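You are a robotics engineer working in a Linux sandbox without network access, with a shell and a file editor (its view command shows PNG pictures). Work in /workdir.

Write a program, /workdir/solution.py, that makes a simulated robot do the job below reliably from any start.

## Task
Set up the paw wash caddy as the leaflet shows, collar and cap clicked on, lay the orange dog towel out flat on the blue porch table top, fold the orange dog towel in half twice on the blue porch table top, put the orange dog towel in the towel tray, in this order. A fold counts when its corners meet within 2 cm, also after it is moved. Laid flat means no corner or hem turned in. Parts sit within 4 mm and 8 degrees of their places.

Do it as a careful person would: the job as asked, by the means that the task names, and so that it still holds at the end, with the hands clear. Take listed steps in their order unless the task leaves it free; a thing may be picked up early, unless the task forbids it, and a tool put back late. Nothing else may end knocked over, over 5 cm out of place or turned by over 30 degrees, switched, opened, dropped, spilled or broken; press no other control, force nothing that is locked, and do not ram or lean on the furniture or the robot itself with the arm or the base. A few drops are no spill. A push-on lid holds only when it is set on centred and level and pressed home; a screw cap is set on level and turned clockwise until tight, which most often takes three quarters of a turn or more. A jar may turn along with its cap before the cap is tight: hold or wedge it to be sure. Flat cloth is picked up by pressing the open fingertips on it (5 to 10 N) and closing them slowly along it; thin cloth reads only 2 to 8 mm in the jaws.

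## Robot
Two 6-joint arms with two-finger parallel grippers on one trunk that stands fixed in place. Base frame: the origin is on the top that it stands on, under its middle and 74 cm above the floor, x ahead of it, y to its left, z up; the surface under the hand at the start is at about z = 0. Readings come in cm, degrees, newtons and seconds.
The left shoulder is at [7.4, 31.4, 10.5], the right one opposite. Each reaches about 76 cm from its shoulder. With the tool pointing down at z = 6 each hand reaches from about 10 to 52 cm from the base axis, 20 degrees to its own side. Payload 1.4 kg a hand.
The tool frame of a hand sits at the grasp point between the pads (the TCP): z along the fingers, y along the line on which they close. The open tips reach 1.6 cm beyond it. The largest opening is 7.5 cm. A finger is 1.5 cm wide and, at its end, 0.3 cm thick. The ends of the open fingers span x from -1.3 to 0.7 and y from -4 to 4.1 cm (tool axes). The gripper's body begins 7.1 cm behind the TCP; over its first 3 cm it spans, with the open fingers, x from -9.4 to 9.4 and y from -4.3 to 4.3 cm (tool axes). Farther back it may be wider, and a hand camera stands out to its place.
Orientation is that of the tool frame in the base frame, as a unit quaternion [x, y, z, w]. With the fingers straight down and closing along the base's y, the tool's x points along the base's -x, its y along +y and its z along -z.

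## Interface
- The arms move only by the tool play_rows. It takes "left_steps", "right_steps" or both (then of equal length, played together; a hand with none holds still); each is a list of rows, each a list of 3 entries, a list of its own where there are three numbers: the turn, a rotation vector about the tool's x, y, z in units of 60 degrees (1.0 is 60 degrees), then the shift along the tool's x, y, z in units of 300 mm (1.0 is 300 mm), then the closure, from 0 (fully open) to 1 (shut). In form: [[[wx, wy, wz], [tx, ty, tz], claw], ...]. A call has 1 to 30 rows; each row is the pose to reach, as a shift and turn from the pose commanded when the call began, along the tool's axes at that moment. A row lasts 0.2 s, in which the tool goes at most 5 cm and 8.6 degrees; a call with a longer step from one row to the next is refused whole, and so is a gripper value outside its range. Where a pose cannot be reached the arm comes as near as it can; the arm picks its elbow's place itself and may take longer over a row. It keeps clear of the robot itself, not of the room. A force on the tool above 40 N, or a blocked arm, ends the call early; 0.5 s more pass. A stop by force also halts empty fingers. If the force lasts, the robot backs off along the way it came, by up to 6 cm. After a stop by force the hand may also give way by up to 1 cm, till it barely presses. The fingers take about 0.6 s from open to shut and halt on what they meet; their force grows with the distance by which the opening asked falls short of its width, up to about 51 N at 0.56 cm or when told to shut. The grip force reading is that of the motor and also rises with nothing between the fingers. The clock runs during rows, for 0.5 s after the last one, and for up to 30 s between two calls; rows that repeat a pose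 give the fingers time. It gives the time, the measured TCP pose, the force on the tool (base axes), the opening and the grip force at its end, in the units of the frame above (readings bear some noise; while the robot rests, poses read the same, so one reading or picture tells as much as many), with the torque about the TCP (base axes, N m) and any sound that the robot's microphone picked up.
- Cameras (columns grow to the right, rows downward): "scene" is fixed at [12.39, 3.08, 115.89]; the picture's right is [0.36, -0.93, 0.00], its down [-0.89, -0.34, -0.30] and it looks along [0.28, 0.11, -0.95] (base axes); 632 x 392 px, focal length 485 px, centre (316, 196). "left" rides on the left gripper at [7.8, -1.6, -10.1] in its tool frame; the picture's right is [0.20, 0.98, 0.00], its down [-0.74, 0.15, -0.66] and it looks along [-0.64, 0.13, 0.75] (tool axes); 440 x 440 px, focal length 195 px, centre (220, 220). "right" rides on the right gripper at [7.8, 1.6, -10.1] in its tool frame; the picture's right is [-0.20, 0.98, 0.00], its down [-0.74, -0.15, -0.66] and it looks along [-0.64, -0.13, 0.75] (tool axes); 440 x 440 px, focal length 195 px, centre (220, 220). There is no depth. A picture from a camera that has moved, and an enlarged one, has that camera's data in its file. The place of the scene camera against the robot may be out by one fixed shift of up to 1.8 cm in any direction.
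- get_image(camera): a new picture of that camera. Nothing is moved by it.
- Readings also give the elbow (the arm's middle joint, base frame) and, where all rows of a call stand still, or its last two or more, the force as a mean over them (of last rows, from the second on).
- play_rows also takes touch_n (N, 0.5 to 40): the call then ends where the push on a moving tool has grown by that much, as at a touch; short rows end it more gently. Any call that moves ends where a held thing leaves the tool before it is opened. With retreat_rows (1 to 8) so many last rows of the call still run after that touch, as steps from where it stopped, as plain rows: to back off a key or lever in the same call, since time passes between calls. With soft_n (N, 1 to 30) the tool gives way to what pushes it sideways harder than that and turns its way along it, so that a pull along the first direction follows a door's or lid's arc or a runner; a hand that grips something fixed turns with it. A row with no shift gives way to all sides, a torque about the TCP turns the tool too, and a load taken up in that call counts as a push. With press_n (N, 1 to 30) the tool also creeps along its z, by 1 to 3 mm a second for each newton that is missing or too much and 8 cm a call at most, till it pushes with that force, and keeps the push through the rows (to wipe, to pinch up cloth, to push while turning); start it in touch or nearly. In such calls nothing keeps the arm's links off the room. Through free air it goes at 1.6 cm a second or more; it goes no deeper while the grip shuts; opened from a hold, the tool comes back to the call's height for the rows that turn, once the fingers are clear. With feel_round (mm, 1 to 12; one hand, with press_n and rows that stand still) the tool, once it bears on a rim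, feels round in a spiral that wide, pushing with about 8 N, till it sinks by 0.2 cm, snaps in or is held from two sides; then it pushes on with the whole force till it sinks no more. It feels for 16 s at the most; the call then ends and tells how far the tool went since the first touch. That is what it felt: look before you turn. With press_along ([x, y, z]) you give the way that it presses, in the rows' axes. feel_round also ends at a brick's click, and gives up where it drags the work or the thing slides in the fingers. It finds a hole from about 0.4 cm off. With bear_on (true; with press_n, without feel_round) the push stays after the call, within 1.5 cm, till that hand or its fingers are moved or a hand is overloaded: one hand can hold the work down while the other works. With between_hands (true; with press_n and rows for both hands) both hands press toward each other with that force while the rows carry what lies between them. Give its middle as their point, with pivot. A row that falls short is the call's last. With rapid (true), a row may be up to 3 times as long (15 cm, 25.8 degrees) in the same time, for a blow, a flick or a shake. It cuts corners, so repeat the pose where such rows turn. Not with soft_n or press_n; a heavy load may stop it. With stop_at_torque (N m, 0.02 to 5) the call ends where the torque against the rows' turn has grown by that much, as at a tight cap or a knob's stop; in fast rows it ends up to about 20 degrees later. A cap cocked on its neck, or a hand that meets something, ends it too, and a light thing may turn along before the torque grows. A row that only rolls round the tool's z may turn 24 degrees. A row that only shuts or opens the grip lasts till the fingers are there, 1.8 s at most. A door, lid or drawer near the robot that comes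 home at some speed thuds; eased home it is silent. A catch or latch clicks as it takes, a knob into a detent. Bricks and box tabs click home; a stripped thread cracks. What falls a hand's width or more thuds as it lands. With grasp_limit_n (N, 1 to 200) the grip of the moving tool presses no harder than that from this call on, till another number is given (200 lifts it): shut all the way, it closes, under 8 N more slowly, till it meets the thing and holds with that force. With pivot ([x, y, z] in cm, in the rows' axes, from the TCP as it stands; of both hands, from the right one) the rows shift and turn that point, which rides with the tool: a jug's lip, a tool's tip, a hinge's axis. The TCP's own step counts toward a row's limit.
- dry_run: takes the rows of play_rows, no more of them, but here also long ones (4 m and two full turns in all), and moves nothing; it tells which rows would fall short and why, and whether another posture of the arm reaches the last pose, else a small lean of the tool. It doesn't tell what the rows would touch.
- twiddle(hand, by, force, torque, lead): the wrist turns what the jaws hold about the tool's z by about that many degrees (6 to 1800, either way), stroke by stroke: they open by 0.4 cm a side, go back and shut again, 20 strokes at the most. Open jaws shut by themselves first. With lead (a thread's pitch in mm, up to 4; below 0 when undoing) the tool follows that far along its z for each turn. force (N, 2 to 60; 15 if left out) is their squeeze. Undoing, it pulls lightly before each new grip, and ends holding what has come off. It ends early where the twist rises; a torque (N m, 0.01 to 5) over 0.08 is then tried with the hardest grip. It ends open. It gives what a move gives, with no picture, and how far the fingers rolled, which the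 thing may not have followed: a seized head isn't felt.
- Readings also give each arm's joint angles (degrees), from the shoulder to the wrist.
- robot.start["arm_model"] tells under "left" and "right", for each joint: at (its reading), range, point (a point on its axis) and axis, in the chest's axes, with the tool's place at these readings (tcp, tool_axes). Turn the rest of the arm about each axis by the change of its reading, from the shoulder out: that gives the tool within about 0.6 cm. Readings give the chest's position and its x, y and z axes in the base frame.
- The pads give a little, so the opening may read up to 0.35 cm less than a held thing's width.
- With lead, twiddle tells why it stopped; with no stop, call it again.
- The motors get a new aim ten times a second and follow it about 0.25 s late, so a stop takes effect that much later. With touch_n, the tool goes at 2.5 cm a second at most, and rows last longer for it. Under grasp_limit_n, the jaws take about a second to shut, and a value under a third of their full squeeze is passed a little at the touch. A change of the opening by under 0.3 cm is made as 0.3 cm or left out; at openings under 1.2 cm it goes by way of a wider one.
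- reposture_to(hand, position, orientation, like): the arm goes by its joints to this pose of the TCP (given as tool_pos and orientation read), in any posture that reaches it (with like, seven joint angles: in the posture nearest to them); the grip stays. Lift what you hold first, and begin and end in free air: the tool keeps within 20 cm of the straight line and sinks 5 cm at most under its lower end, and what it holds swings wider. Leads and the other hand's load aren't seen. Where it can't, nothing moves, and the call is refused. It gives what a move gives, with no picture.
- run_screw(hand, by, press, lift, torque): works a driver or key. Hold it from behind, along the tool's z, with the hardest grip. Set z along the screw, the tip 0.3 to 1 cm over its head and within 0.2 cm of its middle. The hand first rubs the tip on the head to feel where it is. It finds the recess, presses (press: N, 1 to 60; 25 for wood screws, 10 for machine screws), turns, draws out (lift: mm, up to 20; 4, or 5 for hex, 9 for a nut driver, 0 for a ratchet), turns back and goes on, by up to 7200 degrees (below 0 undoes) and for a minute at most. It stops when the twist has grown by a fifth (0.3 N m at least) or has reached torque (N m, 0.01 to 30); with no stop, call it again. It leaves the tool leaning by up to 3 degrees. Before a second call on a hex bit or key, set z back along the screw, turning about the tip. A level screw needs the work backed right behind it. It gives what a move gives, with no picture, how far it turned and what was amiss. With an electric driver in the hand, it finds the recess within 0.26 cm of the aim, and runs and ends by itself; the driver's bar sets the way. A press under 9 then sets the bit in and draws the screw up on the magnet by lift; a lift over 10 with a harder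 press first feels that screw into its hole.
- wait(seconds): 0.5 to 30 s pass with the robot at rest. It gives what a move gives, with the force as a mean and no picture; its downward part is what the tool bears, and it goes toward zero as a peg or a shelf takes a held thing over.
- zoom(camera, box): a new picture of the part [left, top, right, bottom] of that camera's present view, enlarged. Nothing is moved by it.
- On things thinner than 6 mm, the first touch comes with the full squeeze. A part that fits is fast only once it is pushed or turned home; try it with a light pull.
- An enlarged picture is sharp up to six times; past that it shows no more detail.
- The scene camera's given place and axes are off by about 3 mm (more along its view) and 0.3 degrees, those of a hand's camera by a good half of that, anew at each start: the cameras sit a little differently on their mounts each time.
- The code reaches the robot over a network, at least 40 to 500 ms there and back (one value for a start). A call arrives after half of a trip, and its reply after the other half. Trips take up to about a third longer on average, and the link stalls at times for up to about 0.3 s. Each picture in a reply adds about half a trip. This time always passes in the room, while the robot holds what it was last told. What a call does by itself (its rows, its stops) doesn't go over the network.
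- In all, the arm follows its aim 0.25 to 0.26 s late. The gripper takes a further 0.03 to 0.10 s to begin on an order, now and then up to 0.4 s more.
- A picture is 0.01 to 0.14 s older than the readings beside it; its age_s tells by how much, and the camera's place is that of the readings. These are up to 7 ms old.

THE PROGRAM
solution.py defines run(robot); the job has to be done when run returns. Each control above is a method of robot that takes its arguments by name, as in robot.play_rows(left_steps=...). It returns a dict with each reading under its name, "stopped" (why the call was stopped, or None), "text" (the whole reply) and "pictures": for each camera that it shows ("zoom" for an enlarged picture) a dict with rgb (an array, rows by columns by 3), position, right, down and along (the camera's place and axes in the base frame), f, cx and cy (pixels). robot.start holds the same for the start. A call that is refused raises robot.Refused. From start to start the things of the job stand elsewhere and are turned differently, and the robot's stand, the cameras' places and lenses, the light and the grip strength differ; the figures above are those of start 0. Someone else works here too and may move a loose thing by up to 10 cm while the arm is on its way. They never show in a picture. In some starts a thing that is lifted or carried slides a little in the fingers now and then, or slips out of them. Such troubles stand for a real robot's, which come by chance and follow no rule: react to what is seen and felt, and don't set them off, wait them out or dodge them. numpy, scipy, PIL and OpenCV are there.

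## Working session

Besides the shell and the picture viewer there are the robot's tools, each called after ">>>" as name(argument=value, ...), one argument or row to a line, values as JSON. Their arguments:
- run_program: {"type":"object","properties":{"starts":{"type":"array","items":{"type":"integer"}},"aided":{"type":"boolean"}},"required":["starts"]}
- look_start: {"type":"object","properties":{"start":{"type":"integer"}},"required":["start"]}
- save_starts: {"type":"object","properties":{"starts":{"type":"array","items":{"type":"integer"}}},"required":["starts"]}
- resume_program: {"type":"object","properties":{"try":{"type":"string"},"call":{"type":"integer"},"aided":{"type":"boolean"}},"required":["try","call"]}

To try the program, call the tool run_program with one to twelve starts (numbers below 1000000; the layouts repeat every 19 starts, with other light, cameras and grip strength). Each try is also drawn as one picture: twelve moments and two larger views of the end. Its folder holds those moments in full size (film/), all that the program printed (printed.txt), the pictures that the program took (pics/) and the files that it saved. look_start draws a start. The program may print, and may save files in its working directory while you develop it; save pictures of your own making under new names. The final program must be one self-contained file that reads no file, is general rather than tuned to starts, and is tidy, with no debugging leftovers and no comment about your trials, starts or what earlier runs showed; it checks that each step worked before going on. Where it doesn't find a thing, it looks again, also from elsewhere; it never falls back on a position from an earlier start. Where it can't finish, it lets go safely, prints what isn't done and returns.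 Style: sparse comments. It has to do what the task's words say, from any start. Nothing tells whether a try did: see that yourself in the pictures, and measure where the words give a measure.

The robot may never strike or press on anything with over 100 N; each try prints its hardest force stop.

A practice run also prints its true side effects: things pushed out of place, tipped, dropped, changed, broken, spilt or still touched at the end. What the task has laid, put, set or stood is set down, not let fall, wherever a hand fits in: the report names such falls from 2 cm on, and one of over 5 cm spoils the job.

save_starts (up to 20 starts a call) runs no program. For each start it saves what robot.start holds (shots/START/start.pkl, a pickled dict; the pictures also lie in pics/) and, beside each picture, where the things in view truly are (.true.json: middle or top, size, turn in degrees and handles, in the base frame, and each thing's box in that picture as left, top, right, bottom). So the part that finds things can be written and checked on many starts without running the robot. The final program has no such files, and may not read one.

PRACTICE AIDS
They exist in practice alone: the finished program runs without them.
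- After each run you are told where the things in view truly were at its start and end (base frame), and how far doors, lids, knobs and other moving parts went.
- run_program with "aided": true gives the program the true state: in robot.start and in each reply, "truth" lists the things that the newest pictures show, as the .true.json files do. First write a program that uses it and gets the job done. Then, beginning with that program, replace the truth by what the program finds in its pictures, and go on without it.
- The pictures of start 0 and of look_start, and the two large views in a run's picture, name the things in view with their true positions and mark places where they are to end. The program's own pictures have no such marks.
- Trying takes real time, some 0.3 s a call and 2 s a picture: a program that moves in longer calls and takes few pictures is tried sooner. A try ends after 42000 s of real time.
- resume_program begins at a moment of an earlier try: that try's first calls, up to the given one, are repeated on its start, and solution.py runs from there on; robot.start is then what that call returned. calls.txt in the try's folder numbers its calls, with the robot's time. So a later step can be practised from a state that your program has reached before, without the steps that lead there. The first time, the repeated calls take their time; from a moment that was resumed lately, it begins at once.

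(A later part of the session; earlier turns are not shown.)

```bash
cd /workdir; cat src/q_spread.py src/m_job.py src/dbg.py
```

```text
ALONG, ACROSS = vec(1, 0, 0), vec(0, 1, 0)
HANG = 30.0


class Spreader(Draper):
    """Lays the towel out flat: again and again it is lifted by two corners, pulled taut and laid down."""

    def choose_place(self):
        """The middle of the flat towel's near hem: by the table's edge, between the caddy and the tray."""
        self.park(self.arms, TOWEL_AREA)
        X = grid((8, 34), (-20, 20), 0.25).reshape(161, -1, 3)
        t = sample(tints(self.look().rgb), self.cameras['scene'].at(self.survey.scene()).project(X)) - self.tables['scene']
        on_top = np.median(t[..., 1] - t[..., 0], 0) > -0.2
        edge = X[0, np.argmax(ndimage.minimum_filter1d(on_top, 9, origin=-4)), 0]
        between = (self.outline('caddy')[:, 1].min() + self.outline('tray')[:, 1].max()) / 2
        self.home = vec(max(edge + 2.5, 22), between, 0)
        dbg('edge', edge, self.home)  #DBG
        self.posts['towel'] = (37, 0, 32, 5.5)

    def lay_route(self, outward, half):
        """Where the middle between the hands passes when they lay the hanging towel down."""
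        end = self.home + (SHORT - 1.8 if outward else 1.8) * ALONG
        aside = max(0.0, half + 4 - LONG / 2) * ACROSS
        steps = ((29, HANG), (28, 22), (16, 11), (6, 3), (0, 0.9))
        return [end + (-back if outward else back) * ALONG + (1 - back / 29) * aside + z * UP for back, z in steps]

    def apart(self, postures):
        """The least distance between the two arms at these joint angles."""
        (a, r), (b, s) = (join(self.hand(arm, q, SPAN), arm.links(q)) for arm, q in postures.items())
        return (np.linalg.norm(a[:, None] - b, axis=2) - r[:, None] - s).min()

    def plan_lift(self, sheet, ends):
        """Pinches at these two corners from which the towel can be laid, or None."""
        ends = sorted(ends, key=lambda p: -p[1])
        far, v = np.linalg.norm(ends[0] - ends[1]), unit(ends[0] - ends[1])
        outward = (sheet.middle - ends[0]) @ square_to(v) > 5 and far < LONG + 2
        route, grasps, turns = self.lay_route(outward, 17), {}, {}
        for arm, tip in zip(self.arms, ends):
            options = []
            for off in (0, 20, -20, 45, -45, 70, -70):
                way = toward(heading(arm.out * v) + off)
                p = sheet.pinch_spot(tip, way, SPAN)
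                for rating, R in [] if p is None else self.stances(arm, p + SPAN / 2 * way, way, 0, 0)[:3]:
                    level = hand_pose(p, heading(-R[:, 0]) + 90 - heading(v), 0)[:3, :3]
                    if all(abs(wrap(heading(-level[:, 0]) - arm.bearing(c + arm.out * 17 * ACROSS))) < 100 for c in route):
                        options.append((rating - 0.012 * abs(off) - 0.3 * np.linalg.norm(p + SPAN / 2 * way - tip), (p, R, way), level))
                if options and max(o[0] for o in options) > 0.2:
                    break
            if not options or max(o[0] for o in options) < -2.5:
                return None
            _, grasps[arm], turns[arm] = max(options, key=lambda o: o[0])
        if self.apart({arm: arm.ik(tip_pose(p, R), margin=0) for arm, (p, R, _) in grasps.items()}) < 1:
            return None
        return grasps, turns, outward

    def hang_and_lay(self, grasps, turns, outward):
        left, right = self.arms
        self.pinch(grasps)
        if min(arm.opening for arm in self.arms) < 0.1:
            self.let_go({arm: grasps[arm][2] for arm in self.arms})
            return
        line = self.tip(left) - self.tip(right)
        middle, half, swing = (self.tip(left) + self.tip(right)) / 2, np.hypot(*line[:2]) / 2, 90 - heading(line)
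        top = self.lay_route(outward, half)[0]

        def poses(stops):
            """stops: (middle, half the distance of the hands, how far their line is still to turn)."""
            return {arm: [self.leaning(arm, c + arm.out * h * toward(90 - a), about(UP, -a) @ turns[arm]) for c, h, a in stops]
                    for arm in self.arms}

        lifted = middle + (HANG - 6) * UP
        self.carry(poses([(middle + 4 * UP, half, swing), (middle + 14 * UP, half, swing), (lifted, half, swing)]
                         + [(lifted + t * (top - lifted), half, (1 - t) * swing) for t in (0.33, 0.67, 1)]), 3.5)
        while half < 22:
            asked = half + 1.8
            self.carry(poses([(top, asked, 0)]), 1.0)
            half = (self.tip(left) - self.tip(right))[1] / 2
            dbg('stretch', round(asked, 1), round(half, 1), left.force[1], right.force[1], left.opening, right.opening)  #DBG
            if half < asked - 0.8:
                break
        dbg_img('hang', self.look(None, grid((16, 60), (-26, 26), 4, 15.0)).rgb[::2, ::2])  #DBG
        stops = [(c, half - 0.5, 0) for c in self.lay_route(outward, half)]
        for first in range(1, len(stops)):
            if not self.carry(poses(stops[first:]), 2.8)['stopped']:
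                break
        self.let_go({arm: about(UP, swing) @ grasps[arm][2] for arm in self.arms})

    def lies_ready(self, sheet):
        if not sheet.is_flat():
            return False
        C = sheet.corners()
        near = np.abs(C[[0, 3]] - self.home - np.outer([1, -1], LONG / 2 * ACROSS))
        return near[:, 0].max() < 3 and near[:, 1].max() < 2.8 and C[:, 0].min() > self.home[0] - 2.2

    def spread(self):
        used = []
        for attempt in range(12):
            sheet = self.see_towel()
            if self.lies_ready(sheet):
                return sheet
            dbg_keep(self, 'spread')  #DBG
            worn = [sum(0.3 * (np.linalg.norm(u - p) < 4) + 0.3 * (np.linalg.norm(u - q) < 4) for u in used) for _, p, q in sheet.pairs()]
            for (rating, *ends), wear in sorted(zip(sheet.pairs(), worn), key=lambda o: o[1] - o[0][0])[:10]:
                plan = self.plan_lift(sheet, ends)
                dbg('pair', round(rating, 1), round(wear, 1), *ends, np.linalg.norm(ends[0] - ends[1]), plan and ('outward' if plan[2] else 'toward'))  #DBG
                if plan:
                    break
            else:
                raise Failed('no two corners of the towel are within reach')
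            self.hang_and_lay(*plan)
            used += list(ends) + [self.tip(arm) * [1, 1, 0] + 2 * arm.out * ACROSS for arm in self.arms]
        raise Failed('the towel does not lie flat')
class Worker(Body):
    """Looking and getting about among the things on the table."""

    def __init__(self, robot):
        super().__init__(robot)
        self.cameras = {name: View.of(pic) for name, pic in robot.start['pictures'].items()}
        self.survey = Survey(self, self.cameras['scene'].T)
        self.posts = {'unknown': PARTS_BLANKET, 'towel': (42, -10, 24, 7.5), 'mast': (0, 0, 6, 150)}
        self.tables = {}
        self.load = {arm: NOTHING for arm in self.arms}
        self.filled = []
        self.marks = {'caddy': Caddy(self.filled), 'tray': Tray()}
        self.index = {}

    def place(self, name):
        return flat_pose(self.survey.places[self.index[name]])

    @property
    def caddy(self):
        return self.place('caddy')

    def look(self, arm=None, at=None, pad=0.0):
        """A picture of a hand's camera or the scene camera, enlarged on the points `at` if given."""
        name = 'scene' if arm is None else arm.side
        T = self.survey.scene() if arm is None else arm.camera()
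        whole = self.cameras[name].at(T)
        if at is not None:
            at = np.atleast_2d(at)
            uv = whole.project(at)
            size = np.array(whole.rgb.shape[1::-1])
            rim = 3 + pad * whole.f / np.linalg.norm(at - whole.eye, axis=1).min()
            lo, hi = np.clip(uv.min(0) - rim, 0, size), np.clip(uv.max(0) + rim, 0, size)
            half = size * np.clip(((hi - lo) / size).max(), 1 / 6, 1) / 2
            if half[0] < 0.45 * size[0]:
                mid = np.clip((lo + hi) / 2, half, size - half)
                box = np.rint(np.r_[mid - half, mid + half]).astype(int).tolist()
                return View.of(self.call('zoom', camera=name, box=box)['pictures']['zoom']).at(T)
        return View.of(self.call('get_image', camera=name)['pictures'][name]).at(T)

    def hand(self, arm, q=None, opening=None, loaded=True):
        centres, radii = hand_balls(arm, arm.opening if opening is None else opening)
        if loaded:
            centres, radii = join((centres, radii), self.load[arm])
        return apply(arm.pose(q), centres), radii

    def robot_balls(self):
        return join(*[part for arm in self.arms for part in (self.hand(arm), arm.links())])

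    def blockers(self):
        return self.robot_balls()

    def evidence(self, arm=None, at=None, pad=0.0):
        name = 'scene' if arm is None else arm.side
        balls = join(*[b for a in self.arms for b in (self.hand(a, loaded=a is not arm), a.links())])
        if name not in self.tables:
            self.tables[name] = table_tone(self.look(arm), balls)
        return Evidence(self.look(arm, at, pad), self.tables[name], balls)

    def clear(self, arm, path, opening=None, ignore=()):
        """The least distance of the hand and its load from the things about and from its own shoulder."""
        centres, radii = join(hand_balls(arm, arm.opening if opening is None else opening), self.load[arm])
        posts = np.vstack([post for name, post in self.posts.items() if name not in ignore]
                          + [(*a.base[:2], 6.5, 15) for a in self.arms])
        least = 20.0
        for q in path:
            c = apply(arm.pose(q), centres)
            near = posts[np.hypot(*(posts[:, :2] - c[:, :2].mean(0)).T) < posts[:, 2] + 22]
            if len(near):
                out = np.hypot(c[:, None, 0] - near[:, 0], c[:, None, 1] - near[:, 1]) - near[:, 2]
                up = c[:, None, 2] - near[:, 3]
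                d = np.hypot(np.maximum(out, 0), np.maximum(up, 0)) + np.minimum(np.maximum(out, up), 0)
                least = min(least, (d.min(1) - radii).min())
        return least

    def upward(self, arm, q, height):
        """Joint angles over the same spot at this height, leaning out as far as that needs."""
        T = arm.pose(q)
        axis = np.cross(toward(arm.bearing(T[:3, 3])), UP)
        for lean in range(0, 70, 4):
            high = arm.ik(frame([T[0, 3], T[1, 3], max(height, T[2, 3])], turn(axis * np.radians(lean)) @ T[:3, :3]), q)
            if high is not None:
                return high
        return q

    def travel(self, arm, goal, claw=None, speed=4.0, ignore=()):
        """Goes to these joint angles, over the things on the table."""
        if not arm.synced:
            self.sync(arm)
        need = min(2.0, self.clear(arm, [arm.q], None, ignore) - 0.2, self.clear(arm, [goal], None, ignore) - 0.2)
        floor = min(3.0, *[self.hand(arm, q)[0][:, 2].min() - 0.3 for q in (arm.q, goal)])
        best = (-99, None)
        for height in (None, 12, 15, 18, 21, 24, 28):
            stops = [goal] if height is None else [self.upward(arm, arm.q, height), self.upward(arm, goal, height), goal]
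            path = self.split(arm, stops, 2.5)
            low = min(self.hand(arm, q)[0][:, 2].min() for q in path)
            room = min(self.clear(arm, path, None, ignore), need + low - floor)
            best = max(best, (room, stops), key=lambda b: b[0])
            if room >= need:
                break
        dbg('travel', arm.side, arm.pose(goal)[:3, 3], 'height', height, 'room', round(best[0], 1), round(need, 1))  #DBG
        stops = best[1]
        stops[-1] = self.lead(arm, stops)[-1]
        reply = self.play({arm: self.split(arm, stops, speed)}, None if claw is None else {arm: claw})
        if reply['stopped']:
            raise Failed(f"the {arm.side} hand was stopped on its way: {reply['stopped']}")

    def park(self, arms, region):
        """Folds the arms back to where they hide the least of these points from the scene camera."""
        view = self.cameras['scene'].at(self.survey.scene())
        for arm in arms:
            options = []
            for swing in (0, 25, 50, 75, 100):
                for radius in (17, 24):
                    q = arm.ik(hand_pose(arm.base + radius * toward(arm.out * swing) + 22 * UP, arm.out * swing, 32))
                    if q is not None:
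                        hides = hidden(view, region, join(self.hand(arm, q), arm.links(q))).mean()
                        options.append((hides + 1e-4 * np.abs(q - arm.q).max(), q))
            self.travel(arm, min(options, key=lambda o: o[0])[1])

    def viewpoint(self, arm, spot, targets, yaw, pitch, roll=0, share=0.9):
        """Joint angles near the given hand pose from which the camera sees the targets past the fingers."""
        whole = self.cameras[arm.side]
        tries = sorted((abs(a) + 1.5 * abs(b), a, b) for a in range(-60, 61, 10) for b in range(-24, 41, 8))
        for _, a, b in tries:
            T = hand_pose(spot, yaw + a, pitch + b, roll)
            view = whole.at(T @ arm.lens())
            seen = view.inside(view.project(targets), 25) & ((targets - view.eye) @ view.T[:3, 2] > 3)
            if seen.mean() < share:
                continue
            q = arm.ik(T, margin=5)
            if q is not None and self.clear(arm, [q]) > 2.5 and (seen & ~hidden(view, targets, self.hand(arm, q))).mean() >= share:
                return q
        return None

    def outline(self, name):
        half = self.marks[name].half
        return apply(self.place(name), sides(half, 0.5, CADDY_TOP)[0][::3])

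    def sight_mark(self, name, arm, reach=0.0, turns=(0,)):
        """Fits a landmark in a new picture and adds it to the survey. Tells if it showed."""
        mark, C, here = self.marks[name], self.place(name), self.survey.places[self.index[name]]
        view = self.look(arm, self.outline(name), reach + 1)
        if reach:
            C = flat_pose(search_mark(view, mark, here, reach, here[2] + np.array(turns), mark.half[0] / 30)[0])
        C, H, matched = fit_mark(view, mark, C, self.blockers())
        D = inv(self.place(name)) @ C  #DBG
        dbg('sight', name, arm and arm.side, D[:3, 3], np.degrees(turn_of(D[:3, :3])), round(matched, 2))  #DBG
        dbg_part('mark', view, [(mark, C)])  #DBG
        if matched < 0.6:
            return False
        self.survey.add(self.index[name], arm, None if arm is None else arm.q, view, C, H)
        self.survey.solve()
        return True

    def find_mark(self, name, arm, around):
        """Finds a landmark with the scene camera, moving this arm aside if need be."""
        for attempt in range(3):
            place, score = search_mark(self.look(), self.marks[name], around, 40, np.arange(-180, 180, 5), 0.5)
            dbg('find', name, place, round(score, 2))  #DBG
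            self.index[name] = len(self.survey.places)
            self.survey.places.append(place)
            if score > 0.45 and self.sight_mark(name, None, 1.5, (-3, 0, 3)):
                return
            self.survey.places.pop()
            swing = arm.out * (100 - 40 * attempt)
            self.travel(arm, arm.ik(hand_pose(arm.base + 22 * toward(swing) + 22 * UP, swing, 32)))
        raise Failed(f'the {name} was not found')

    def moved(self, name):
        """Tells if the scene camera shows a landmark in a new place, and notes that place."""
        old, mark = self.index[name], self.marks[name]
        here, view = self.survey.places[old], self.look(None, self.outline(name), 12)
        matched = fit_mark(view, mark, self.place(name), self.blockers())[2]
        dbg('moved?', name, round(matched, 2))  #DBG
        if matched > 0.55:
            return False
        if name == 'caddy' and len(self.filled) > 3:
            mark = Caddy(HOLES)
        place, score = search_mark(view, mark, here, 12, here[2] + np.arange(-36, 37, 4), mark.half[0] / 20)
        dbg('moved?', name, place - here, round(score, 2))  #DBG
        if score < 0.4 or np.abs((place - here) / [1.0, 1.0, 5]).max() < 1:
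            return False
        self.index[name] = len(self.survey.places)
        self.survey.places.append(place)
        if self.sight_mark(name, None, 0.5):
            return True
        self.index[name] = old
        self.survey.places.pop()
        return False

    def calibrate(self, arm, name, spots, share=0.9, least=4):
        """Looks at a landmark from many postures. spots: bearing, radius, height, pitch and roll of the hand."""
        sightings = self.survey.sightings
        for attempt in range(3):
            first = len(sightings)
            for bearing, radius, height, pitch, roll in spots:
                bearing += (0, 5, -5)[attempt]
                spot = arm.base + radius * toward(bearing) + height * UP
                targets = self.outline(name)
                yaw = bearing + 0.5 * wrap(heading(targets.mean(0) - spot + 12 * toward(bearing)) - bearing)
                q = self.viewpoint(arm, spot, targets, yaw, pitch, roll, share)
                if q is not None:
                    self.travel(arm, q)
                    known = sum(s[0] is arm for s in sightings)
                    self.sight_mark(name, arm, 7 if known < 2 else 3, np.arange(-8, 9, 2) if known < 3 else (0,))
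            self.park([arm], self.outline(name))
            last = len(sightings)
            if self.moved(name):
                del sightings[first:last]
                self.survey.solve(3)
            elif sum(s[0] is arm for s in sightings) >= least:
                self.survey.solve(3)
                return
        raise Failed(f'the {arm.side} hand camera did not see the {name} often enough')

    def ready_left(self):
        for arm in self.arms:
            arm.aim = self.upward(arm, arm.q, arm.read[2, 3] + 1.5)
            self.sync(arm)
        self.park(self.arms, PARTS_AREA)
        self.find_mark('caddy', self.left, (45, 20))
        self.calibrate(self.left, 'caddy', LEFT_SPOTS, least=6)

    def ready_right(self):
        self.park(self.arms, grid((22, 58), (-48, 20), 6, 2.0))
        self.find_mark('tray', self.right, (45, -25))
        self.fence_tray()
        self.calibrate(self.right, 'tray', RIGHT_SPOTS, 0.65)
        self.calibrate(self.right, 'caddy', FAR_SPOTS, 0.7)

    def fence_tray(self):
        ground = apply(self.place('tray'), grid((-12, 12), (-8, 8), 2))
        self.posts['tray'] = np.c_[ground[:, :2], [(2.3, CADDY_TOP)] * len(ground)]


PARTS_BLANKET = [(45, 15, 26, 10.5), (45, 50, 26, 10.5)]
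PARTS_AREA = grid((22, 58), (0, 62), 6, 2.0)
LEFT_SPOTS = [(0, 36, 18, 22, 0), (8, 40, 20, 28, 25), (-10, 43, 16, 22, -30), (-35, 36, 16, 12, 0),
              (-45, 25, 16, 8, -35), (0, 21, 17, 10, 30), (5, 28, 24, 35, -20), (45, 24, 16, 8, 0),
              (35, 34, 17, 15, 35), (20, 42, 17, 22, -15), (-20, 42, 20, 30, 10)]
RIGHT_SPOTS = [(0, 22, 19, 12, -20), (0, 32, 22, 22, 15), (5, 42, 22, 30, -10), (-20, 42, 18, 25, 30),
               (-35, 27, 17, 8, 0), (22, 46, 17, 28, -25), (35, 36, 16, 12, 0), (45, 25, 16, 8, 30),
               (20, 30, 27, 35, -30), (25, 38, 12, 10, 20)]
FAR_SPOTS = [(55, 48, 18, 30, 0), (45, 53, 16, 35, -25), (60, 38, 17, 15, 25)]
import pickle, os, json, time as _time
_LOG = open('log.txt', 'w')
_STATE = {'n': 0, 'truth': {}, 't0': _time.time(), 'time': 0}
np.set_printoptions(suppress=True, linewidth=200, precision=2)


def dbg(*a):
    print(f"[{_STATE['n']} t={_STATE['time']:.0f} r={_time.time()-_STATE['t0']:.0f}]", *a, file=_LOG, flush=True)


def dbg_call(body, name, args, reply):
    _STATE['n'] += 1
    _STATE['time'] = reply.get('time', _STATE['time'])
    for t in reply.get('truth', []) or []:
        _STATE['truth'][t['name']] = t
    _STATE['reply'] = reply
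    if 'left_moment' in reply:
        _STATE.setdefault('trace', []).append((_STATE['n'], name, [(a.aim.copy(), a.q.copy(), a.force.copy(), np.array(reply[a.side + '_moment']), a.opening) for a in body.arms]))
    known = ('stopped', 'text', 'time', 'truth', 'pictures', 'taken', 'chest position', 'chest axes')
    extra = {k: v for k, v in reply.items() if k not in known and not k.startswith(('left_', 'right_')) and 'joints allow' not in k and 'times; it has' not in k}
    if reply.get('stopped') or extra:
        dbg('   reply', name, reply.get('stopped'), extra)


def truth(name):
    for k, t in _STATE['truth'].items():
        if name in k:
            return t


def dbg_img(name, img):
    cv2.imwrite(f"d{_STATE['n']:04d}_{name}.jpg", np.ascontiguousarray(img[..., ::-1]), [cv2.IMWRITE_JPEG_QUALITY, 88])


def dbg_save(name, obj):
    pickle.dump(obj, open(f"d{_STATE['n']:04d}_{name}.pkl", 'wb'))


def _register():
    import sys, types
    m = types.ModuleType('<run_path>')
    m.__dict__.update({k: v for k, v in globals().items() if isinstance(v, type)})
    sys.modules['<run_path>'] = m


def dbg_keep(w, name):
    _register()
    robot, w.robot = w.robot, None
    pickle.dump((w, _STATE['n'], _STATE['truth']), open(f"ck_{name}_{_STATE['n']}.pkl", 'wb'))
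    w.robot = robot


def dbg_resume(robot, path, cls=None):
    _register()
    w, _STATE['n'], _STATE['truth'] = pickle.load(open('/workdir/runs/' + path, 'rb'))
    w.robot = robot
    if hasattr(w.survey, 'caddies'):
        w.survey.places = w.survey.__dict__.pop('caddies')
        w.marks, w.index = {'caddy': Caddy(w.filled), 'tray': Tray()}, {'caddy': len(w.survey.places) - 1}
    if cls:
        w.__class__ = cls
    return w


def dbg_part(name, view, items):
    im = np.ascontiguousarray(view.rgb).copy()
    for part, T in items:
        P = (part.edges if hasattr(part, 'edges') else part.outline)(apply(inv(T), view.eye))[0]
        for u in view.project(apply(T, P)):
            cv2.circle(im, (int(round(u[0] * 4)), int(round(u[1] * 4))), 3, (255, 255, 0), -1, cv2.LINE_AA, 2)
    dbg_img(name, im)


def tilt(T):
    return np.degrees(turn_of(T[:3, :3]))[:2] if abs(T[2, 2]) < 0 else np.degrees(np.arcsin(T[:2, 2]))


def dbg_off(w, name, T):
    t, c = truth({'balm': 'balm stick'}.get(name, name)), truth('caddy')
    if t is None or c is None:
        return None
    return apply(inv(w.caddy), apply(T, PARTS[name].height / 2 * UP)) - (np.array(t['centre']) - np.array(c['centre']) * [1, 1, 0])


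def dbg_towel(w, name='', box=None):
    v = w.look(None, box if box is not None else grid((18, 60), (-26, 22), 6, 2.0), 0)
    dbg_img('towel_' + name, v.rgb)
    t = truth('dog towel')
    if t:
        c = np.array(t['own_corners'])
        dbg('towel', name, c.tolist(), 'open', t['lies_open'], 'top', t['top_z'], 'sides', np.linalg.norm(c - np.roll(c, 1, 0), axis=1))
    return v


def dbg_corners():
    return np.array(truth('dog towel')['own_corners']) * [1, 1, 0] + [.35, .4, 0]


AREA = np.array([(x, y, 2.0) for x in range(22, 59, 6) for y in range(-26, 23, 6)])


def dbg_sheet(w, s, e):
    X = s.X[::2, ::2][int(20/.3):int(84/.3), int(6/.3):int(52/.3)]
    im = np.ascontiguousarray(sample(e.view.rgb, e.view.project(X + 0.3 * UP)))
    px = lambda p: tuple(((p - X[0, 0])[:2] / .3).round().astype(int).tolist())
    for p, k in zip(s.rim[::3], s.sure[::3]):
        if not k:
            cv2.circle(im, px(p), 1, (0, 0, 255), -1)
    for p, a, pl in s.tips():
        cv2.circle(im, px(p), 3, (0, 255, 0), 1)
    dbg_img('sheet', im.transpose(1, 0, 2)[::-1, ::-1])
    t = truth('dog towel')
    if t:
        dbg('towel', np.array(t['own_corners']).tolist(), 'open', t['lies_open'], 'top', t['top_z'])
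```

```bash
cd /workdir; cat src/n_fit.py; cat src/f_find.py
```

```text
# For each part: what it goes on, the height of its foot there, and the height at which it enters.
SEATS = {'washer': (None, CADDY_FLOOR, CADDY_TOP), 'liner': ('washer', 0.3, 8.2), 'collar': ('washer', 6.85, 8.2),
         'soap': (None, CADDY_FLOOR, CADDY_TOP), 'brush': (None, CADDY_FLOOR, CADDY_TOP),
         'balm': (None, CADDY_FLOOR, CADDY_TOP), 'cap': ('balm', 5.8, 7.5)}
LIDS = ('collar', 'cap')
SQUEEZE = {'liner': 11, 'cap': 30}
LEAN = {'collar': 8.0, 'cap': 5.0}
SCAN_SPOTS = [(-35, 23, 19, 14), (0, 21, 19, 14), (40, 23, 19, 14), (25, 34, 19, 20), (-20, 34, 19, 20)]


class Fitter(Worker):
    """Puts the caddy's parts together with the left hand."""

    def __init__(self, robot):
        super().__init__(robot)
        self.places = {}
        self.held = None
        self.squash = 0.0

    def note(self, name, T):
        part = PARTS[name]
        self.places[name] = T
        self.posts[name] = (T[0, 3], T[1, 3], part.radius, T[2, 3] + part.height)

    def forget(self, name):
        self.places.pop(name, None)
        self.posts.pop(name, None)

    def blockers(self):
        return join(self.robot_balls(), *[PARTS[name].balls(T) for name, T in self.places.items()])

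    def loose(self):
        return [name for name in PARTS if name not in self.filled and not (self.held and self.held[0] == name)]

    def hold(self, name, grip):
        self.held = name and (name, grip)
        self.load[self.left] = PARTS[name].balls(grip) if name else NOTHING

    def mask(self, *but):
        """A test for points hidden by the robot, the caddy or parts other than these."""
        balls = join(*[b for arm in self.arms for b in (self.hand(arm, loaded=False), arm.links())])
        others = {name: T for name, T in self.places.items() if name not in but}
        if self.held and self.held[0] not in but:
            others[self.held[0]] = self.left.pose() @ self.held[1]

        def test(view, X):
            out = hidden(view, X, balls)
            for name, T in others.items():
                if np.linalg.norm(T[:2, 3] - X[:, :2].mean(0)) < 25:
                    out |= PARTS[name].covers(T, view.eye, X, 0.15)
            way = view.eye - X
            at = apply(inv(self.caddy), X + way * ((CADDY_TOP - X[:, 2]) / way[:, 2])[:, None])
            return out | (X[:, 2] < CADDY_TOP + 0.1) & (np.abs(at[:, :2]).max(1) < CADDY_SIDE / 2 + 0.3)
        return test

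    @staticmethod
    def ends(name, T):
        return apply(T, [(0, 0, 0), (0, 0, PARTS[name].height)])

    def overview(self):
        return [self.evidence(None, grid((20, 58), (y - 19, y + 19), 19, 5.0), 2) for y in (14, 48)]

    def scan(self):
        """Finds every loose part, with the scene camera and the left hand's camera."""
        arm = self.left
        for attempt in range(3):
            self.posts['unknown'] = PARTS_BLANKET
            views = []
            for bearing, radius, height, pitch in SCAN_SPOTS:
                bearing += (0, 14, -14)[attempt]
                self.travel(arm, arm.ik(hand_pose(arm.base + radius * toward(bearing) + height * UP, bearing, pitch)))
                views.append(self.evidence(arm))
            self.park([arm], PARTS_AREA)
            views += self.overview()
            for name in self.filled:
                for e in views:
                    e.explain(PARTS[name], self.places[name])
            spots = grid((18, 62), (-12, 72), 0.6)
            spots = spots[np.abs(apply(inv(self.caddy), spots)[:, :2]).max(1) > CADDY_SIDE / 2 + 0.5]
            missing = []
            for name in self.loose():
                self.forget(name)
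                spot, score = search_standing(views, PARTS[name], spots)
                dbg('scan', name, spot, round(score, 2))  #DBG
                if score < 0.55 - 0.08 * attempt:
                    missing.append(name)
                    continue
                self.note(name, upright(spot))
                for e in views:
                    e.explain(PARTS[name], self.places[name])
            self.posts['towel'] = carve(views, 'towel', (20, 64), (-26, 30), 8)
            self.fence_caddy()
            if not missing:
                del self.posts['unknown']
                return
        raise Failed('not found: ' + ', '.join(missing))

    def fence_caddy(self):
        self.posts['caddy'] = np.c_[apply(self.caddy, grid((-6, 6), (-6, 6), 2))[:, :2], [(1.8, CADDY_TOP)] * 49]
        for name in self.filled:
            self.note(name, upright(self.seat(name)[0]))

    def undisturbed(self):
        """Tells if no loose part is seen to be missing from its place."""
        views = self.overview() + [self.evidence(self.left)]
        for name in self.loose():
            own = [copy.copy(e) for e in views]
            for e in own:
                e.free = e.free.copy()
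                for other, T in self.places.items():
                    if other != name:
                        e.explain(PARTS[other], T)
            score, seen = rate_all(own, PARTS[name], np.eye(3), self.places[name][:3, 3] + grid((-0.6, 0.6), (-0.6, 0.6), 0.6))
            if seen.min() > 0.5 and score.max() < 0.2:
                dbg('gone', name, score.max(), seen.min())  #DBG
                return False
        return True

    def seat(self, name):
        """Where a part's foot is to end, and the height at which it enters."""
        base, depth, rim = SEATS[name]
        if base is None:
            return apply(self.caddy, HOLES[name][:2] + (depth,)), rim
        return apply(self.places[base], depth * UP), self.places[base][2, 3] + rim

    @staticmethod
    def span(name):
        return min(OPEN, 2 * PARTS[name].radius + 1.8)

    @staticmethod
    def stance(foot, yaw, lean=0.0):
        """The pose of a part that faces along yaw, with its foot swung ahead by lean."""
        return frame(foot, turn([0, 0, np.radians(yaw)]) @ turn([0, -np.radians(lean), 0]))

    @staticmethod
    def grip_pose(name, pitch):
        """The hand's pose in the axes of the part; the pads' lowest corners come to lie by its axis."""
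        part, t = PARTS[name], np.radians(pitch)
        back = 0.8 * (1.6 * np.sin(t) - 0.5 * np.cos(t))
        return hand_pose(vec(-back, 0, part.grip), 0, pitch)

    def grasps(self, name, foot, grip, lift, ignore, lean=0, margin=6):
        """Ways for the hand to hold a part that stands at `foot`, best first: (rating, yaw)."""
        arm, out = self.left, []
        others = join(NOTHING, *[PARTS[other].balls(T) for other, T in self.places.items() if other not in ignore])
        for swing in range(-100, 101, 10):
            yaw = arm.bearing(foot) + swing
            q = arm.ik(self.stance(foot, yaw) @ grip, margin=margin * (3 if lean > 0 else 1))
            high = None if q is None else arm.ik(self.stance(foot + lift * UP, yaw, lean) @ grip, q, margin=margin - 1)
            if high is not None:
                path = [q, (q + high) / 2, high]
                room = self.clear(arm, path, self.span(name), ignore + ['towel'])
                room = min(room, self.clear(arm, path, self.span(name), ignore) + 1.0)
                hides = hidden(self.cameras['left'].at(arm.camera(q)), foot + PARTS[name].skin[0], others).mean()
                out.append((min(room, 1.5) - 3 * max(0, 0.5 - room) - 0.006 * abs(swing) - 1.5 * hides, yaw))
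        return sorted(out, reverse=True)

    def ways_in(self, name, grip, margin=6):
        foot, rim = self.seat(name)
        base = [SEATS[name][0], 'liner'] if SEATS[name][0] else []
        return self.grasps(name, foot, grip, rim - foot[2] + 2.0, [name] + base, LEAN.get(name, -11.0), margin)

    def plan(self, name):
        """The pitch and heading of the hand for taking a part, so that it can also set it in."""
        options = []
        for pitch in range(20, 49, 4):
            take = self.grasps(name, self.places[name][:3, 3], self.grip_pose(name, pitch), 5, [name])
            put = take and self.ways_in(name, self.grip_pose(name, pitch - 2))
            if put:
                options.append((take[0][0] + put[0][0] - 0.02 * pitch, pitch, take[0][1]))
        if not options:
            raise Failed(f'the {name} is out of reach')
        dbg('plan', name, np.array(max(options)))  #DBG
        return max(options)[1:]

    def sight_part(self, name, reach=0.0):
        """Looks at a part on the table with the hand's camera. Notes its pose and tells if it is there."""
        part, T = PARTS[name], self.places[name]
        e = self.evidence(self.left, self.ends(name, T), part.radius + 1 + reach)
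        for other, place in self.places.items():
            if other != name and np.linalg.norm(place[:2, 3] - e.view.eye[:2]) < np.linalg.norm(T[:2, 3] - e.view.eye[:2]):
                e.explain(PARTS[other], place)
        if reach:
            T = upright(search_standing([e], part, T[:3, 3] + grid((-reach, reach), (-reach, reach), 0.3))[0])
        T, matched, _ = fit_part(e.view, part, T, (1, 1, 0.05, 0, 0, 0), self.mask(name))
        score = rate_all([e], part, np.eye(3), T[None, :3, 3])[0][0]
        dbg('see', name, T[:3, 3] - self.places[name][:3, 3], round(matched, 2), round(score, 2))  #DBG
        dbg_part('see_' + name, e.view, [(part, T)])  #DBG
        if matched < 0.45 or score < (0.25 if reach else 0.05):
            return False
        self.note(name, T)
        return True

    def holds(self):
        return bool(self.held) and self.left.claw > 0.9 and self.left.opening > PARTS[self.held[0]].width - 1.0

    def sight_held(self):
        """Fits the held part anew, as it may have slid or swung in the fingers."""
        arm, (name, grip) = self.left, self.held
        part, T = PARTS[name], arm.pose() @ grip
        if not self.holds():
            raise Failed(f'the {name} slipped out of the fingers')
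        e = self.evidence(arm, self.ends(name, T), part.radius + 2)
        centre, guesses = apply(T, part.grip * UP), []
        slides = grid((-1.5, 1.5), (-2.4, 2.4), 0.3)[:, [0, 2, 1]]
        for swing in range(-42, 43, 3):
            R = T[:3, :3] @ turn([0, np.radians(swing), 0])
            spots = centre + (slides - part.grip * UP) @ R.T
            score = rate_all([e], part, R, spots)[0] - 0.01 * np.linalg.norm(slides, axis=1) - 0.001 * abs(swing)
            guesses.append((score.max(), frame(spots[score.argmax()], R)))
        mask, slid = self.mask(name), max(guesses, key=lambda g: g[0])[1]
        fits = [fit_part(e.view, part, G, (play, 0.03, play, 0.3, 3, 0), mask, 0.5, self.squash)
                for G, play in ((T, 0.03), (T, 0.4), (slid, 0.4))]
        now = fits[np.argmax([f[1] for f in fits] - vec(0, 0.06, 0.08))][0]
        D = inv(T) @ now  #DBG
        dbg('held', name, D[:3, 3], tilt(D), np.array([f[1] for f in fits]), 'true', dbg_off(self, name, now))  #DBG
        dbg_part('held_' + name, e.view, [(part, now)])  #DBG
        self.hold(name, inv(arm.pose()) @ now)

    def take(self, name, wary):
        """Takes a standing part and lifts it."""
        arm, part = self.left, PARTS[name]
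        pitch, yaw = self.plan(name)

        def grasp(above=0.0):
            return self.stance(self.places[name][:3, 3] * [1, 1, 0] + above * UP, yaw) @ self.grip_pose(name, pitch)

        above = min(5.0, part.height - part.grip + 3.2)
        self.travel(arm, arm.ik(grasp(above), margin=2), 1 - self.span(name) / OPEN)
        if not self.sight_part(name, 1.5) or wary and not self.undisturbed():
            raise Failed('a part was moved')
        self.move(arm, grasp(above), grasp(1.0), speed=1.5)
        for attempt in range(3):
            self.arrive(arm, grasp(), UP)
            if not self.sight_part(name) and wary:
                raise Failed(f'the {name} was moved')
            off = apply(inv(grasp()), arm.pose()[:3, 3])
            dbg('at grasp', off, gap(arm.pose(), grasp())[1])  #DBG
            if abs(off[1]) < 0.2 and np.linalg.norm(off) < 0.35:
                break
        self.grip(arm, 0, 1, grasp_limit_n=SQUEEZE.get(name, 40))
        dbg('grip', arm.opening, part.width, _STATE['reply']['left_gripper_force'])  #DBG
        if abs(arm.opening - part.width) > 0.9:
            raise Failed(f'the fingers missed the {name}')
        T = self.stance(self.places[name][:3, 3], yaw)
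        view = self.look(arm, self.ends(name, T), part.radius + 1)
        T, matched, self.squash = fit_part(view, part, T, (0.5, 0.5, 0.06, 0.7, 0.7, 4 if name in SQUEEZE else 1), self.mask(name))
        dbg('gripped', T[:3, 3] - self.places[name][:3, 3], tilt(T), round(matched, 2), round(self.squash, 1), dbg_off(self, name, T))  #DBG
        dbg_part('gripped_' + name, view, [(part, T)])  #DBG
        self.hold(name, inv(arm.pose()) @ T)
        self.forget(name)
        self.move(arm, shifted(arm.pose(), 3 * UP), speed=1.5)
        self.sight_held()

    def aim_at(self, name):
        """One look at the held part and its seat. Gives the seat as the hand's camera has it."""
        arm, base = self.left, SEATS[name][0]
        foot, rim = self.seat(name)
        self.sight_held()
        if base is None:
            view = self.look(arm, self.outline('caddy'), 1)
            C, _, matched = fit_mark(view, self.marks['caddy'], self.caddy, self.blockers(), (0.6, 0.6, 0.3, 0.5, 0.5, 1))
            seen = apply(C, HOLES[name][:2] + (CADDY_TOP,))
            dbg_part('caddy', view, [(self.marks['caddy'], C)])  #DBG
        else:
            view = self.look(arm, self.ends(base, self.places[base]), PARTS[base].radius + 1)
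            B, matched, _ = fit_part(view, PARTS[base], self.places[base], (0.5, 0.5, 0.1, 0.3, 0.3, 0), self.mask(base))
            seen = apply(B, SEATS[name][2] * UP)
            dbg_part('base', view, [(PARTS[base], B)])  #DBG
        dbg('seat', seen - [foot[0], foot[1], rim], round(matched, 2))  #DBG
        if matched < 0.3:
            raise Failed(f'the place for the {name} is not where it was')
        return seen

    def put(self, name):
        arm, part = self.left, PARTS[name]
        foot, rim = self.seat(name)
        mouth, depth = vec(foot[0], foot[1], rim), rim - foot[2]
        ways = self.ways_in(name, inv(self.held[1]), 5) or self.ways_in(name, inv(self.held[1]), 3)
        if not ways:
            self.set_down()
            raise Failed(f'the place for the {name} is out of reach')
        yaw = ways[0][1]
        ahead = toward(yaw)
        lean = LEAN.get(name, -11.0)

        def tool(height, forward=0.0, lean=0.0):
            """The hand's pose for the part's foot at this height over the mouth, its foot swung ahead by lean."""
            return self.stance(mouth + height * UP + forward * ahead, yaw, lean) @ inv(self.held[1])

        def offset():
            off = (arm.pose() @ self.held[1])[:3, 3] - mouth
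            return vec(off @ ahead, off @ np.cross(UP, ahead), off[2])

        dip = part.radius * np.sin(np.radians(abs(lean)))
        start = 1.2 * (name == 'collar') + 0.7 + dip
        self.travel(arm, arm.ik(tool(start + 1.2, -0.15, lean), margin=2))
        mouth = self.aim_at(name)
        self.heard = ''
        for attempt in range(4):
            for _ in range(4):
                self.arrive(arm, tool(start, -0.12, lean), UP)
                mouth = self.aim_at(name)
                dbg('hover', offset(), tilt(arm.pose() @ self.held[1]))  #DBG
                if abs(offset()[0] + 0.12) < 0.15 and abs(offset()[1]) < 0.1:
                    break
            inside = min(1.5, depth - 0.2)
            for poses in ([tool(dip, -0.12, lean), tool(-dip - 0.2, 0.15, lean)], [tool(-inside, 0.1, 0.3 * lean * (name not in LIDS))]):
                self.move(arm, *poses, speed=0.6)
                dbg('in', offset(), tilt(arm.pose() @ self.held[1]), arm.aim - arm.q)  #DBG
            self.sight_held()
            dbg('entered?', offset(), tilt(arm.pose() @ self.held[1]))  #DBG
            if offset()[2] < -0.55 * inside:
                break
            self.move(arm, shifted(arm.pose(), (start + 0.5 - offset()[2]) * UP), speed=1.0)
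        else:
            raise Failed(f'the {name} does not go in')
        low = -depth - 0.2 + 1.3 * (name == 'liner')
        self.move(arm, tool(max(low, -inside - 1)), tool(low), speed=0.8)
        self.sight_held()
        dbg('in', offset(), tilt(arm.pose() @ self.held[1]), 'want', low)  #DBG
        if name in LIDS:
            self.press(mouth)
            dbg('in', offset(), tilt(arm.pose() @ self.held[1]), 'want', -depth)  #DBG
        self.filled.append(name)
        self.release(foot)
        view = self.look(arm, self.ends(name, self.places[name]), part.radius + 1)
        S, matched, _ = fit_part(view, part, self.places[name], (0.4, 0.4, 0.4, 2, 2, 0), self.mask(name))
        dbg('SEATED', name, S[:3, 3] - foot, tilt(S), round(matched, 2), self.heard, dbg_off(self, name, upright(foot)))  #DBG
        dbg_part('seated_' + name, view, [(part, S)])  #DBG

    def press(self, point):
        """Presses straight down at a point, ever harder, till something clicks."""
        arm = self.left
        T, rest, trim = arm.pose(), arm.aim.copy(), 0
        for force in range(4, 41, 4):
            now = arm.pose()
            off = np.r_[(T[:3, 3] - now[:3, 3]) * [1, 1, 0], np.degrees(turn_of(T[:3, :3] @ now[:3, :3].T))]
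            trim = trim + 0.5 * np.linalg.solve(arm.jacobian(arm.q, now[:3, 3]), off)
            aim = rest + trim + arm.strain(arm.q, point, -force * UP)
            reply = self.play({arm: self.split(arm, [aim], 1.0)})
            dbg('press', force, arm.pose()[:3, 3] - T[:3, 3], gap(T, arm.pose())[1], arm.force, arm.aim - arm.q, self.heard)  #DBG
            if 'snap' in self.heard or 'click' in self.heard or reply['stopped']:
                break
        self.play({arm: self.split(arm, [arm.q.copy()], 1.5)})

    def set_down(self):
        """Stands the held part on a free spot of the table."""
        arm, (name, grip) = self.left, self.held
        spots = grid((26, 41), (14, 56), 3)
        posts = np.vstack([post for key, post in self.posts.items() if key != 'unknown'])
        room = (np.hypot(*(spots[:, None, :2] - posts[:, :2]).T).T - posts[:, 2]).min(1)
        options = [(way[0] + 0.2 * min(room[k], 9), way[1], k) for k in np.argsort(-room)[:12]
                   for way in self.grasps(name, spots[k], inv(grip), 4, [name, 'unknown'])[:1]]
        if not options:
            raise Failed(f'there is no room to set the {name} down')
        _, yaw, k = max(options)
        self.travel(arm, arm.ik(self.stance(spots[k] + 4 * UP, yaw) @ inv(grip)))
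        self.sight_held()
        self.move(arm, *[self.stance(spots[k] + z * UP, yaw) @ inv(self.held[1]) for z in (1.5, -0.2)], speed=0.8)
        self.release(spots[k])

    def release(self, foot):
        arm, (name, grip) = self.left, self.held
        self.note(name, upright(np.r_[(arm.pose() @ grip)[:2, 3], foot[2]]))
        self.grip(arm, self.span(name), 3)
        self.hold(None, None)
        self.move(arm, shifted(arm.pose(), (PARTS[name].height - PARTS[name].grip + 3) * UP), speed=1.5)

    def recover(self):
        """Lifts the hand clear and finds out anew where things are."""
        arm = self.left
        if not arm.synced:
            self.sync(arm)
        if not self.holds():
            self.hold(None, None)
            self.grip(arm, min(OPEN, max(arm.opening + 1.5, 4)))
        self.follow(arm, [self.upward(arm, arm.q, h) for h in np.linspace(arm.pose()[2, 3], 19, 8)], 2.0)
        self.posts['unknown'] = PARTS_BLANKET
        self.park([arm], PARTS_AREA)
        if self.moved('caddy'):
            self.fence_caddy()
        if self.held:
            del self.posts['unknown']
        else:
            self.scan()

    def assemble(self):
        self.scan()
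        for name in PARTS:
            for attempt in range(5):
                try:
                    if not self.held:
                        self.take(name, attempt == 0)
                    self.put(name)
                    break
                except Failed as why:
                    dbg('FAILED', name, why)  #DBG
                    dbg_img('failed', self.look(self.left).rgb)  #DBG
                    dbg_keep(self, 'failed')  #DBG
                    if name in self.filled:
                        break
                    if attempt == 4:
                        raise
                    self.recover()
# Hue (degrees), its spread, least saturation and the range of brightness, all against the table top.
COLOURS = {'teal': (176, 16, 0.42, -2.4, 0.2), 'lime': (253, 14, 0.5, -2.0, 0.5), 'pink': (18, 14, 0.42, -1.9, 0.3),
           'amber': (300, 13, 0.42, -1.4, 0.4), 'wood': (312, 12, 0.38, -2.4, -0.3), 'wax': (293, 18, 0.18, -0.7, 0.7),
           'towel': (331, 10, 0.6, -2.8, 0.2)}
TABLE_TINT = vec(-0.17, 0.14)


def tints(rgb, blur=0.7):
    L = np.log(blurred(rgb, blur) + 4)
    return np.dstack([L[..., 0] - L[..., 1], L[..., 2] - L[..., 1], L.mean(2)])


def table_tone(view, blockers):
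    """The tints of the bare table top in this view."""
    X = np.array([(x, y, 0) for x in range(24, 58) for y in range(-22, 68)], float)
    uv = view.project(X)
    t = sample(tints(view.rgb), uv[view.inside(uv) & ~hidden(view, X, blockers)])
    t = t[(np.abs(t[:, :2] - TABLE_TINT).max(1) < 0.3) & (t[:, 2] > np.median(t[:, 2]) - 0.15)]
    if len(t) < 20:
        raise Failed('the table top is not in view')
    return np.median(t[t[:, 1] - t[:, 0] >= np.percentile(t[:, 1] - t[:, 0], 30)], 0)


def ramp(v, lo, hi):
    return np.clip((v - lo) / (hi - lo), 0, 1)


def colour_maps(rgb, table, names=None):
    """How well each pixel fits each colour, from 0 to 1."""
    t = tints(rgb) - np.float32(np.r_[table[:2] - TABLE_TINT, table[2]])
    a, b, light = t[..., 0], t[..., 1], t[..., 2]
    hue, strength = np.degrees(np.arctan2(b, a)), np.hypot(a, b)
    maps = {name: np.exp(-(wrap(hue - h) / (1.3 * spread)) ** 4) * ramp(strength, 0.6 * least, least)
            * ramp(light, lo - 0.3, lo) * ramp(light, hi + 0.3, hi)
            for name, (h, spread, least, lo, hi) in COLOURS.items() if names is None or name in names}
    if 'wood' in maps:
        maps['wood'] *= 1 - 0.8 * cv2.dilate(cv2.erode(maps['towel'], np.ones((3, 3))), np.ones((5, 5)))
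    pale = ramp(np.hypot(a - 0.03, b + 0.04), 0.24, 0.14) * ramp(b - a, 0.2, 0.08)
    maps['white'] = pale * ramp(light, -1.3, -0.9)
    maps['label'] = ramp(np.hypot(a - 0.1, b + 0.13), 0.35, 0.2) * ramp(light, -1.4, -1.0)
    if 'wax' in maps:
        maps['wax'] = np.maximum(maps['wax'], ramp(light, -0.1, 0.1) * ramp(b, 0.0, -0.05) * ramp(strength, 0.4, 0.3))
    maps['red'] = ramp(a, 0.18, 0.46) * ramp(b, 0.15, 0.0)
    maps['bristle'] = ramp(np.hypot(a - 0.05, b + 0.15), 0.35, 0.2) * ramp(light, -0.1, -0.4) * ramp(light, -2.2, -1.8)
    return {name: m.astype(np.float32) for name, m in maps.items()}


def silhouette(view, part, T, grow=0.0):
    """Convex outline of a part in the picture."""
    P = np.vstack([ring(r + grow, z + grow * np.sign(z - 1), 14)[0] for r, z in zip(part.r[:-1], part.z[:-1])])
    return cv2.convexHull(np.clip(view.project(apply(T, P)), -3000, 3000).astype(np.int32))


class Evidence:
    """The colours of a view, and which of its pixels are free of the robot and of what is known."""

    def __init__(self, view, table, blockers):
        self.view, self.maps = view, colour_maps(view.rgb, table)
        self.free = np.ones(view.rgb.shape[:2], np.float32)
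        depth = (blockers[0] - view.eye) @ view.T[:3, 2]
        for uv, far, r in zip(view.project(blockers[0]), depth, blockers[1]):
            if far > r + 0.5 and np.abs(uv).max() < 3000:
                cv2.circle(self.free, (int(uv[0]), int(uv[1])), int(view.f * r / far + 1), 0, -1)
        self.free[[0, -1]], self.free[:, [0, -1]] = 0, 0

    def explain(self, part, T):
        if (T[:3, 3] - self.view.eye) @ self.view.T[:3, 2] > 4:
            cv2.fillConvexPoly(self.free, silhouette(self.view, part, T, 0.25), 0)

    def rate(self, part, R, spots):
        """For the part, turned by R, at each of these spots: how well it fits, and how much of it shows."""
        view = self.view
        P, N, area, colours = part.skin
        W = spots[:, None] + P @ R.T
        way = unit(view.eye - W)
        uv = view.project(W)
        shown = area * np.clip((way * (N @ R.T)).sum(2) - 0.15, 0, 1) * ((W - view.eye) @ view.T[:3, 2] > 3)
        weight = shown * sample(self.free, uv)
        fits, counts = 0, 0
        for colour in set(colours):
            on = colours == colour
            m = np.maximum(self.maps[colour], 0.8 * self.maps[colours[0]]) if colour == 'label' else self.maps[colour]
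            total = weight[:, on].sum(1) + 1e-9
            fits, counts = fits + (sample(m, uv[:, on]) * weight[:, on]).sum(1) / total ** 0.5, counts + total ** 0.5
        # Just outside of it, its colours should end.
        axis, middle = R[:, 2], spots + R[:, 2] * part.height / 2
        sight = unit(view.eye - middle)
        across = unit(np.cross(sight, axis) + 1e-6)
        ahead = np.cross(across, sight)
        flat = np.cross(across, axis)
        halo = [middle + t * part.height * axis + s * (part.radius + 0.7) * across for t in (-0.35, 0, 0.35) for s in (1, -1)]
        halo += [middle + s * (part.height / 2 * axis + 0.7 * ahead + k * flat * part.radius_at(part.height / 2 * (1 + 0.95 * s)))
                 + d * 0.6 * part.radius * across for s in (1, -1) for d in (-1, 0, 1)
                 for k in [np.sign((sight * axis).sum(1))[:, None] * (1 - 0.2 * abs(d))]]
        uv = view.project(np.stack(halo, 1))
        own = np.max([self.maps[c] for c in set(colours) - {'label', 'bristle'}], 0)
        spill = sample(own * self.free, uv).mean(1)
        return fits / counts - 0.9 * spill, weight.sum(1) / (shown.sum(1) + 1e-9)


def rate_all(evidence, part, R, spots):
    """Scores of the part at these spots over all the views, and how much was seen of it."""
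    rated = np.array([e.rate(part, R, spots) for e in evidence])
    seen = rated[:, 1] ** 2
    return (rated[:, 0] * seen).sum(0) / (seen.sum(0) + 0.15), seen.sum(0)


def grid(xs, ys, step, z=0.0):
    X, Y = np.meshgrid(np.arange(xs[0], xs[1] + 1e-6, step), np.arange(ys[0], ys[1] + 1e-6, step))
    return np.stack([X.ravel(), Y.ravel(), np.full(X.size, z)], 1)


def search_standing(evidence, part, spots):
    """Where among these spots the part stands, and the score of that."""
    likely = np.zeros(len(spots), bool)
    for e in evidence:
        own = np.max([e.maps[c] for c in set(part.skin[3]) - {'label', 'bristle'}], 0)
        likely |= sample(cv2.dilate(own * e.free, np.ones((5, 5))), e.view.project(spots + (part.height - 0.3) * UP + [0.8 * part.r[-2], 0, 0])) > 0.3
    if not likely.any():
        return spots[0], 0.0
    spot = spots[likely][rate_all(evidence, part, np.eye(3), spots[likely])[0].argmax()]
    near = spot + grid((-0.9, 0.9), (-0.9, 0.9), 0.15)
    score = rate_all(evidence, part, np.eye(3), near)[0]
    return near[score > score.max() - 0.04].mean(0), score.max()


def carve(evidence, colour, xs, ys, top):
    """Posts (x, y, radius, height) wherever all views show this colour."""
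    ground = grid(xs, ys, 1.5)
    height = np.zeros(len(ground))
    for z in np.arange(0.5, top, 1.0):
        seen = vetoes = 0
        for e in evidence:
            uv = e.view.project(ground + z * UP)
            free = (sample(e.free, uv) > 0.9) & ((ground + z * UP - e.view.eye) @ e.view.T[:3, 2] > 3)
            shows = sample(cv2.morphologyEx(e.maps[colour], cv2.MORPH_CLOSE, np.ones((9, 9))), uv) > 0.3
            seen, vetoes = seen + (free & shows), vetoes + (free & ~shows)
        height[(seen > 0) & (vetoes == 0) & ((height > 0) | (z < 3))] = z + 0.5
    return np.c_[ground[:, :2], np.full(len(ground), 0.7), height][height > 0]
```

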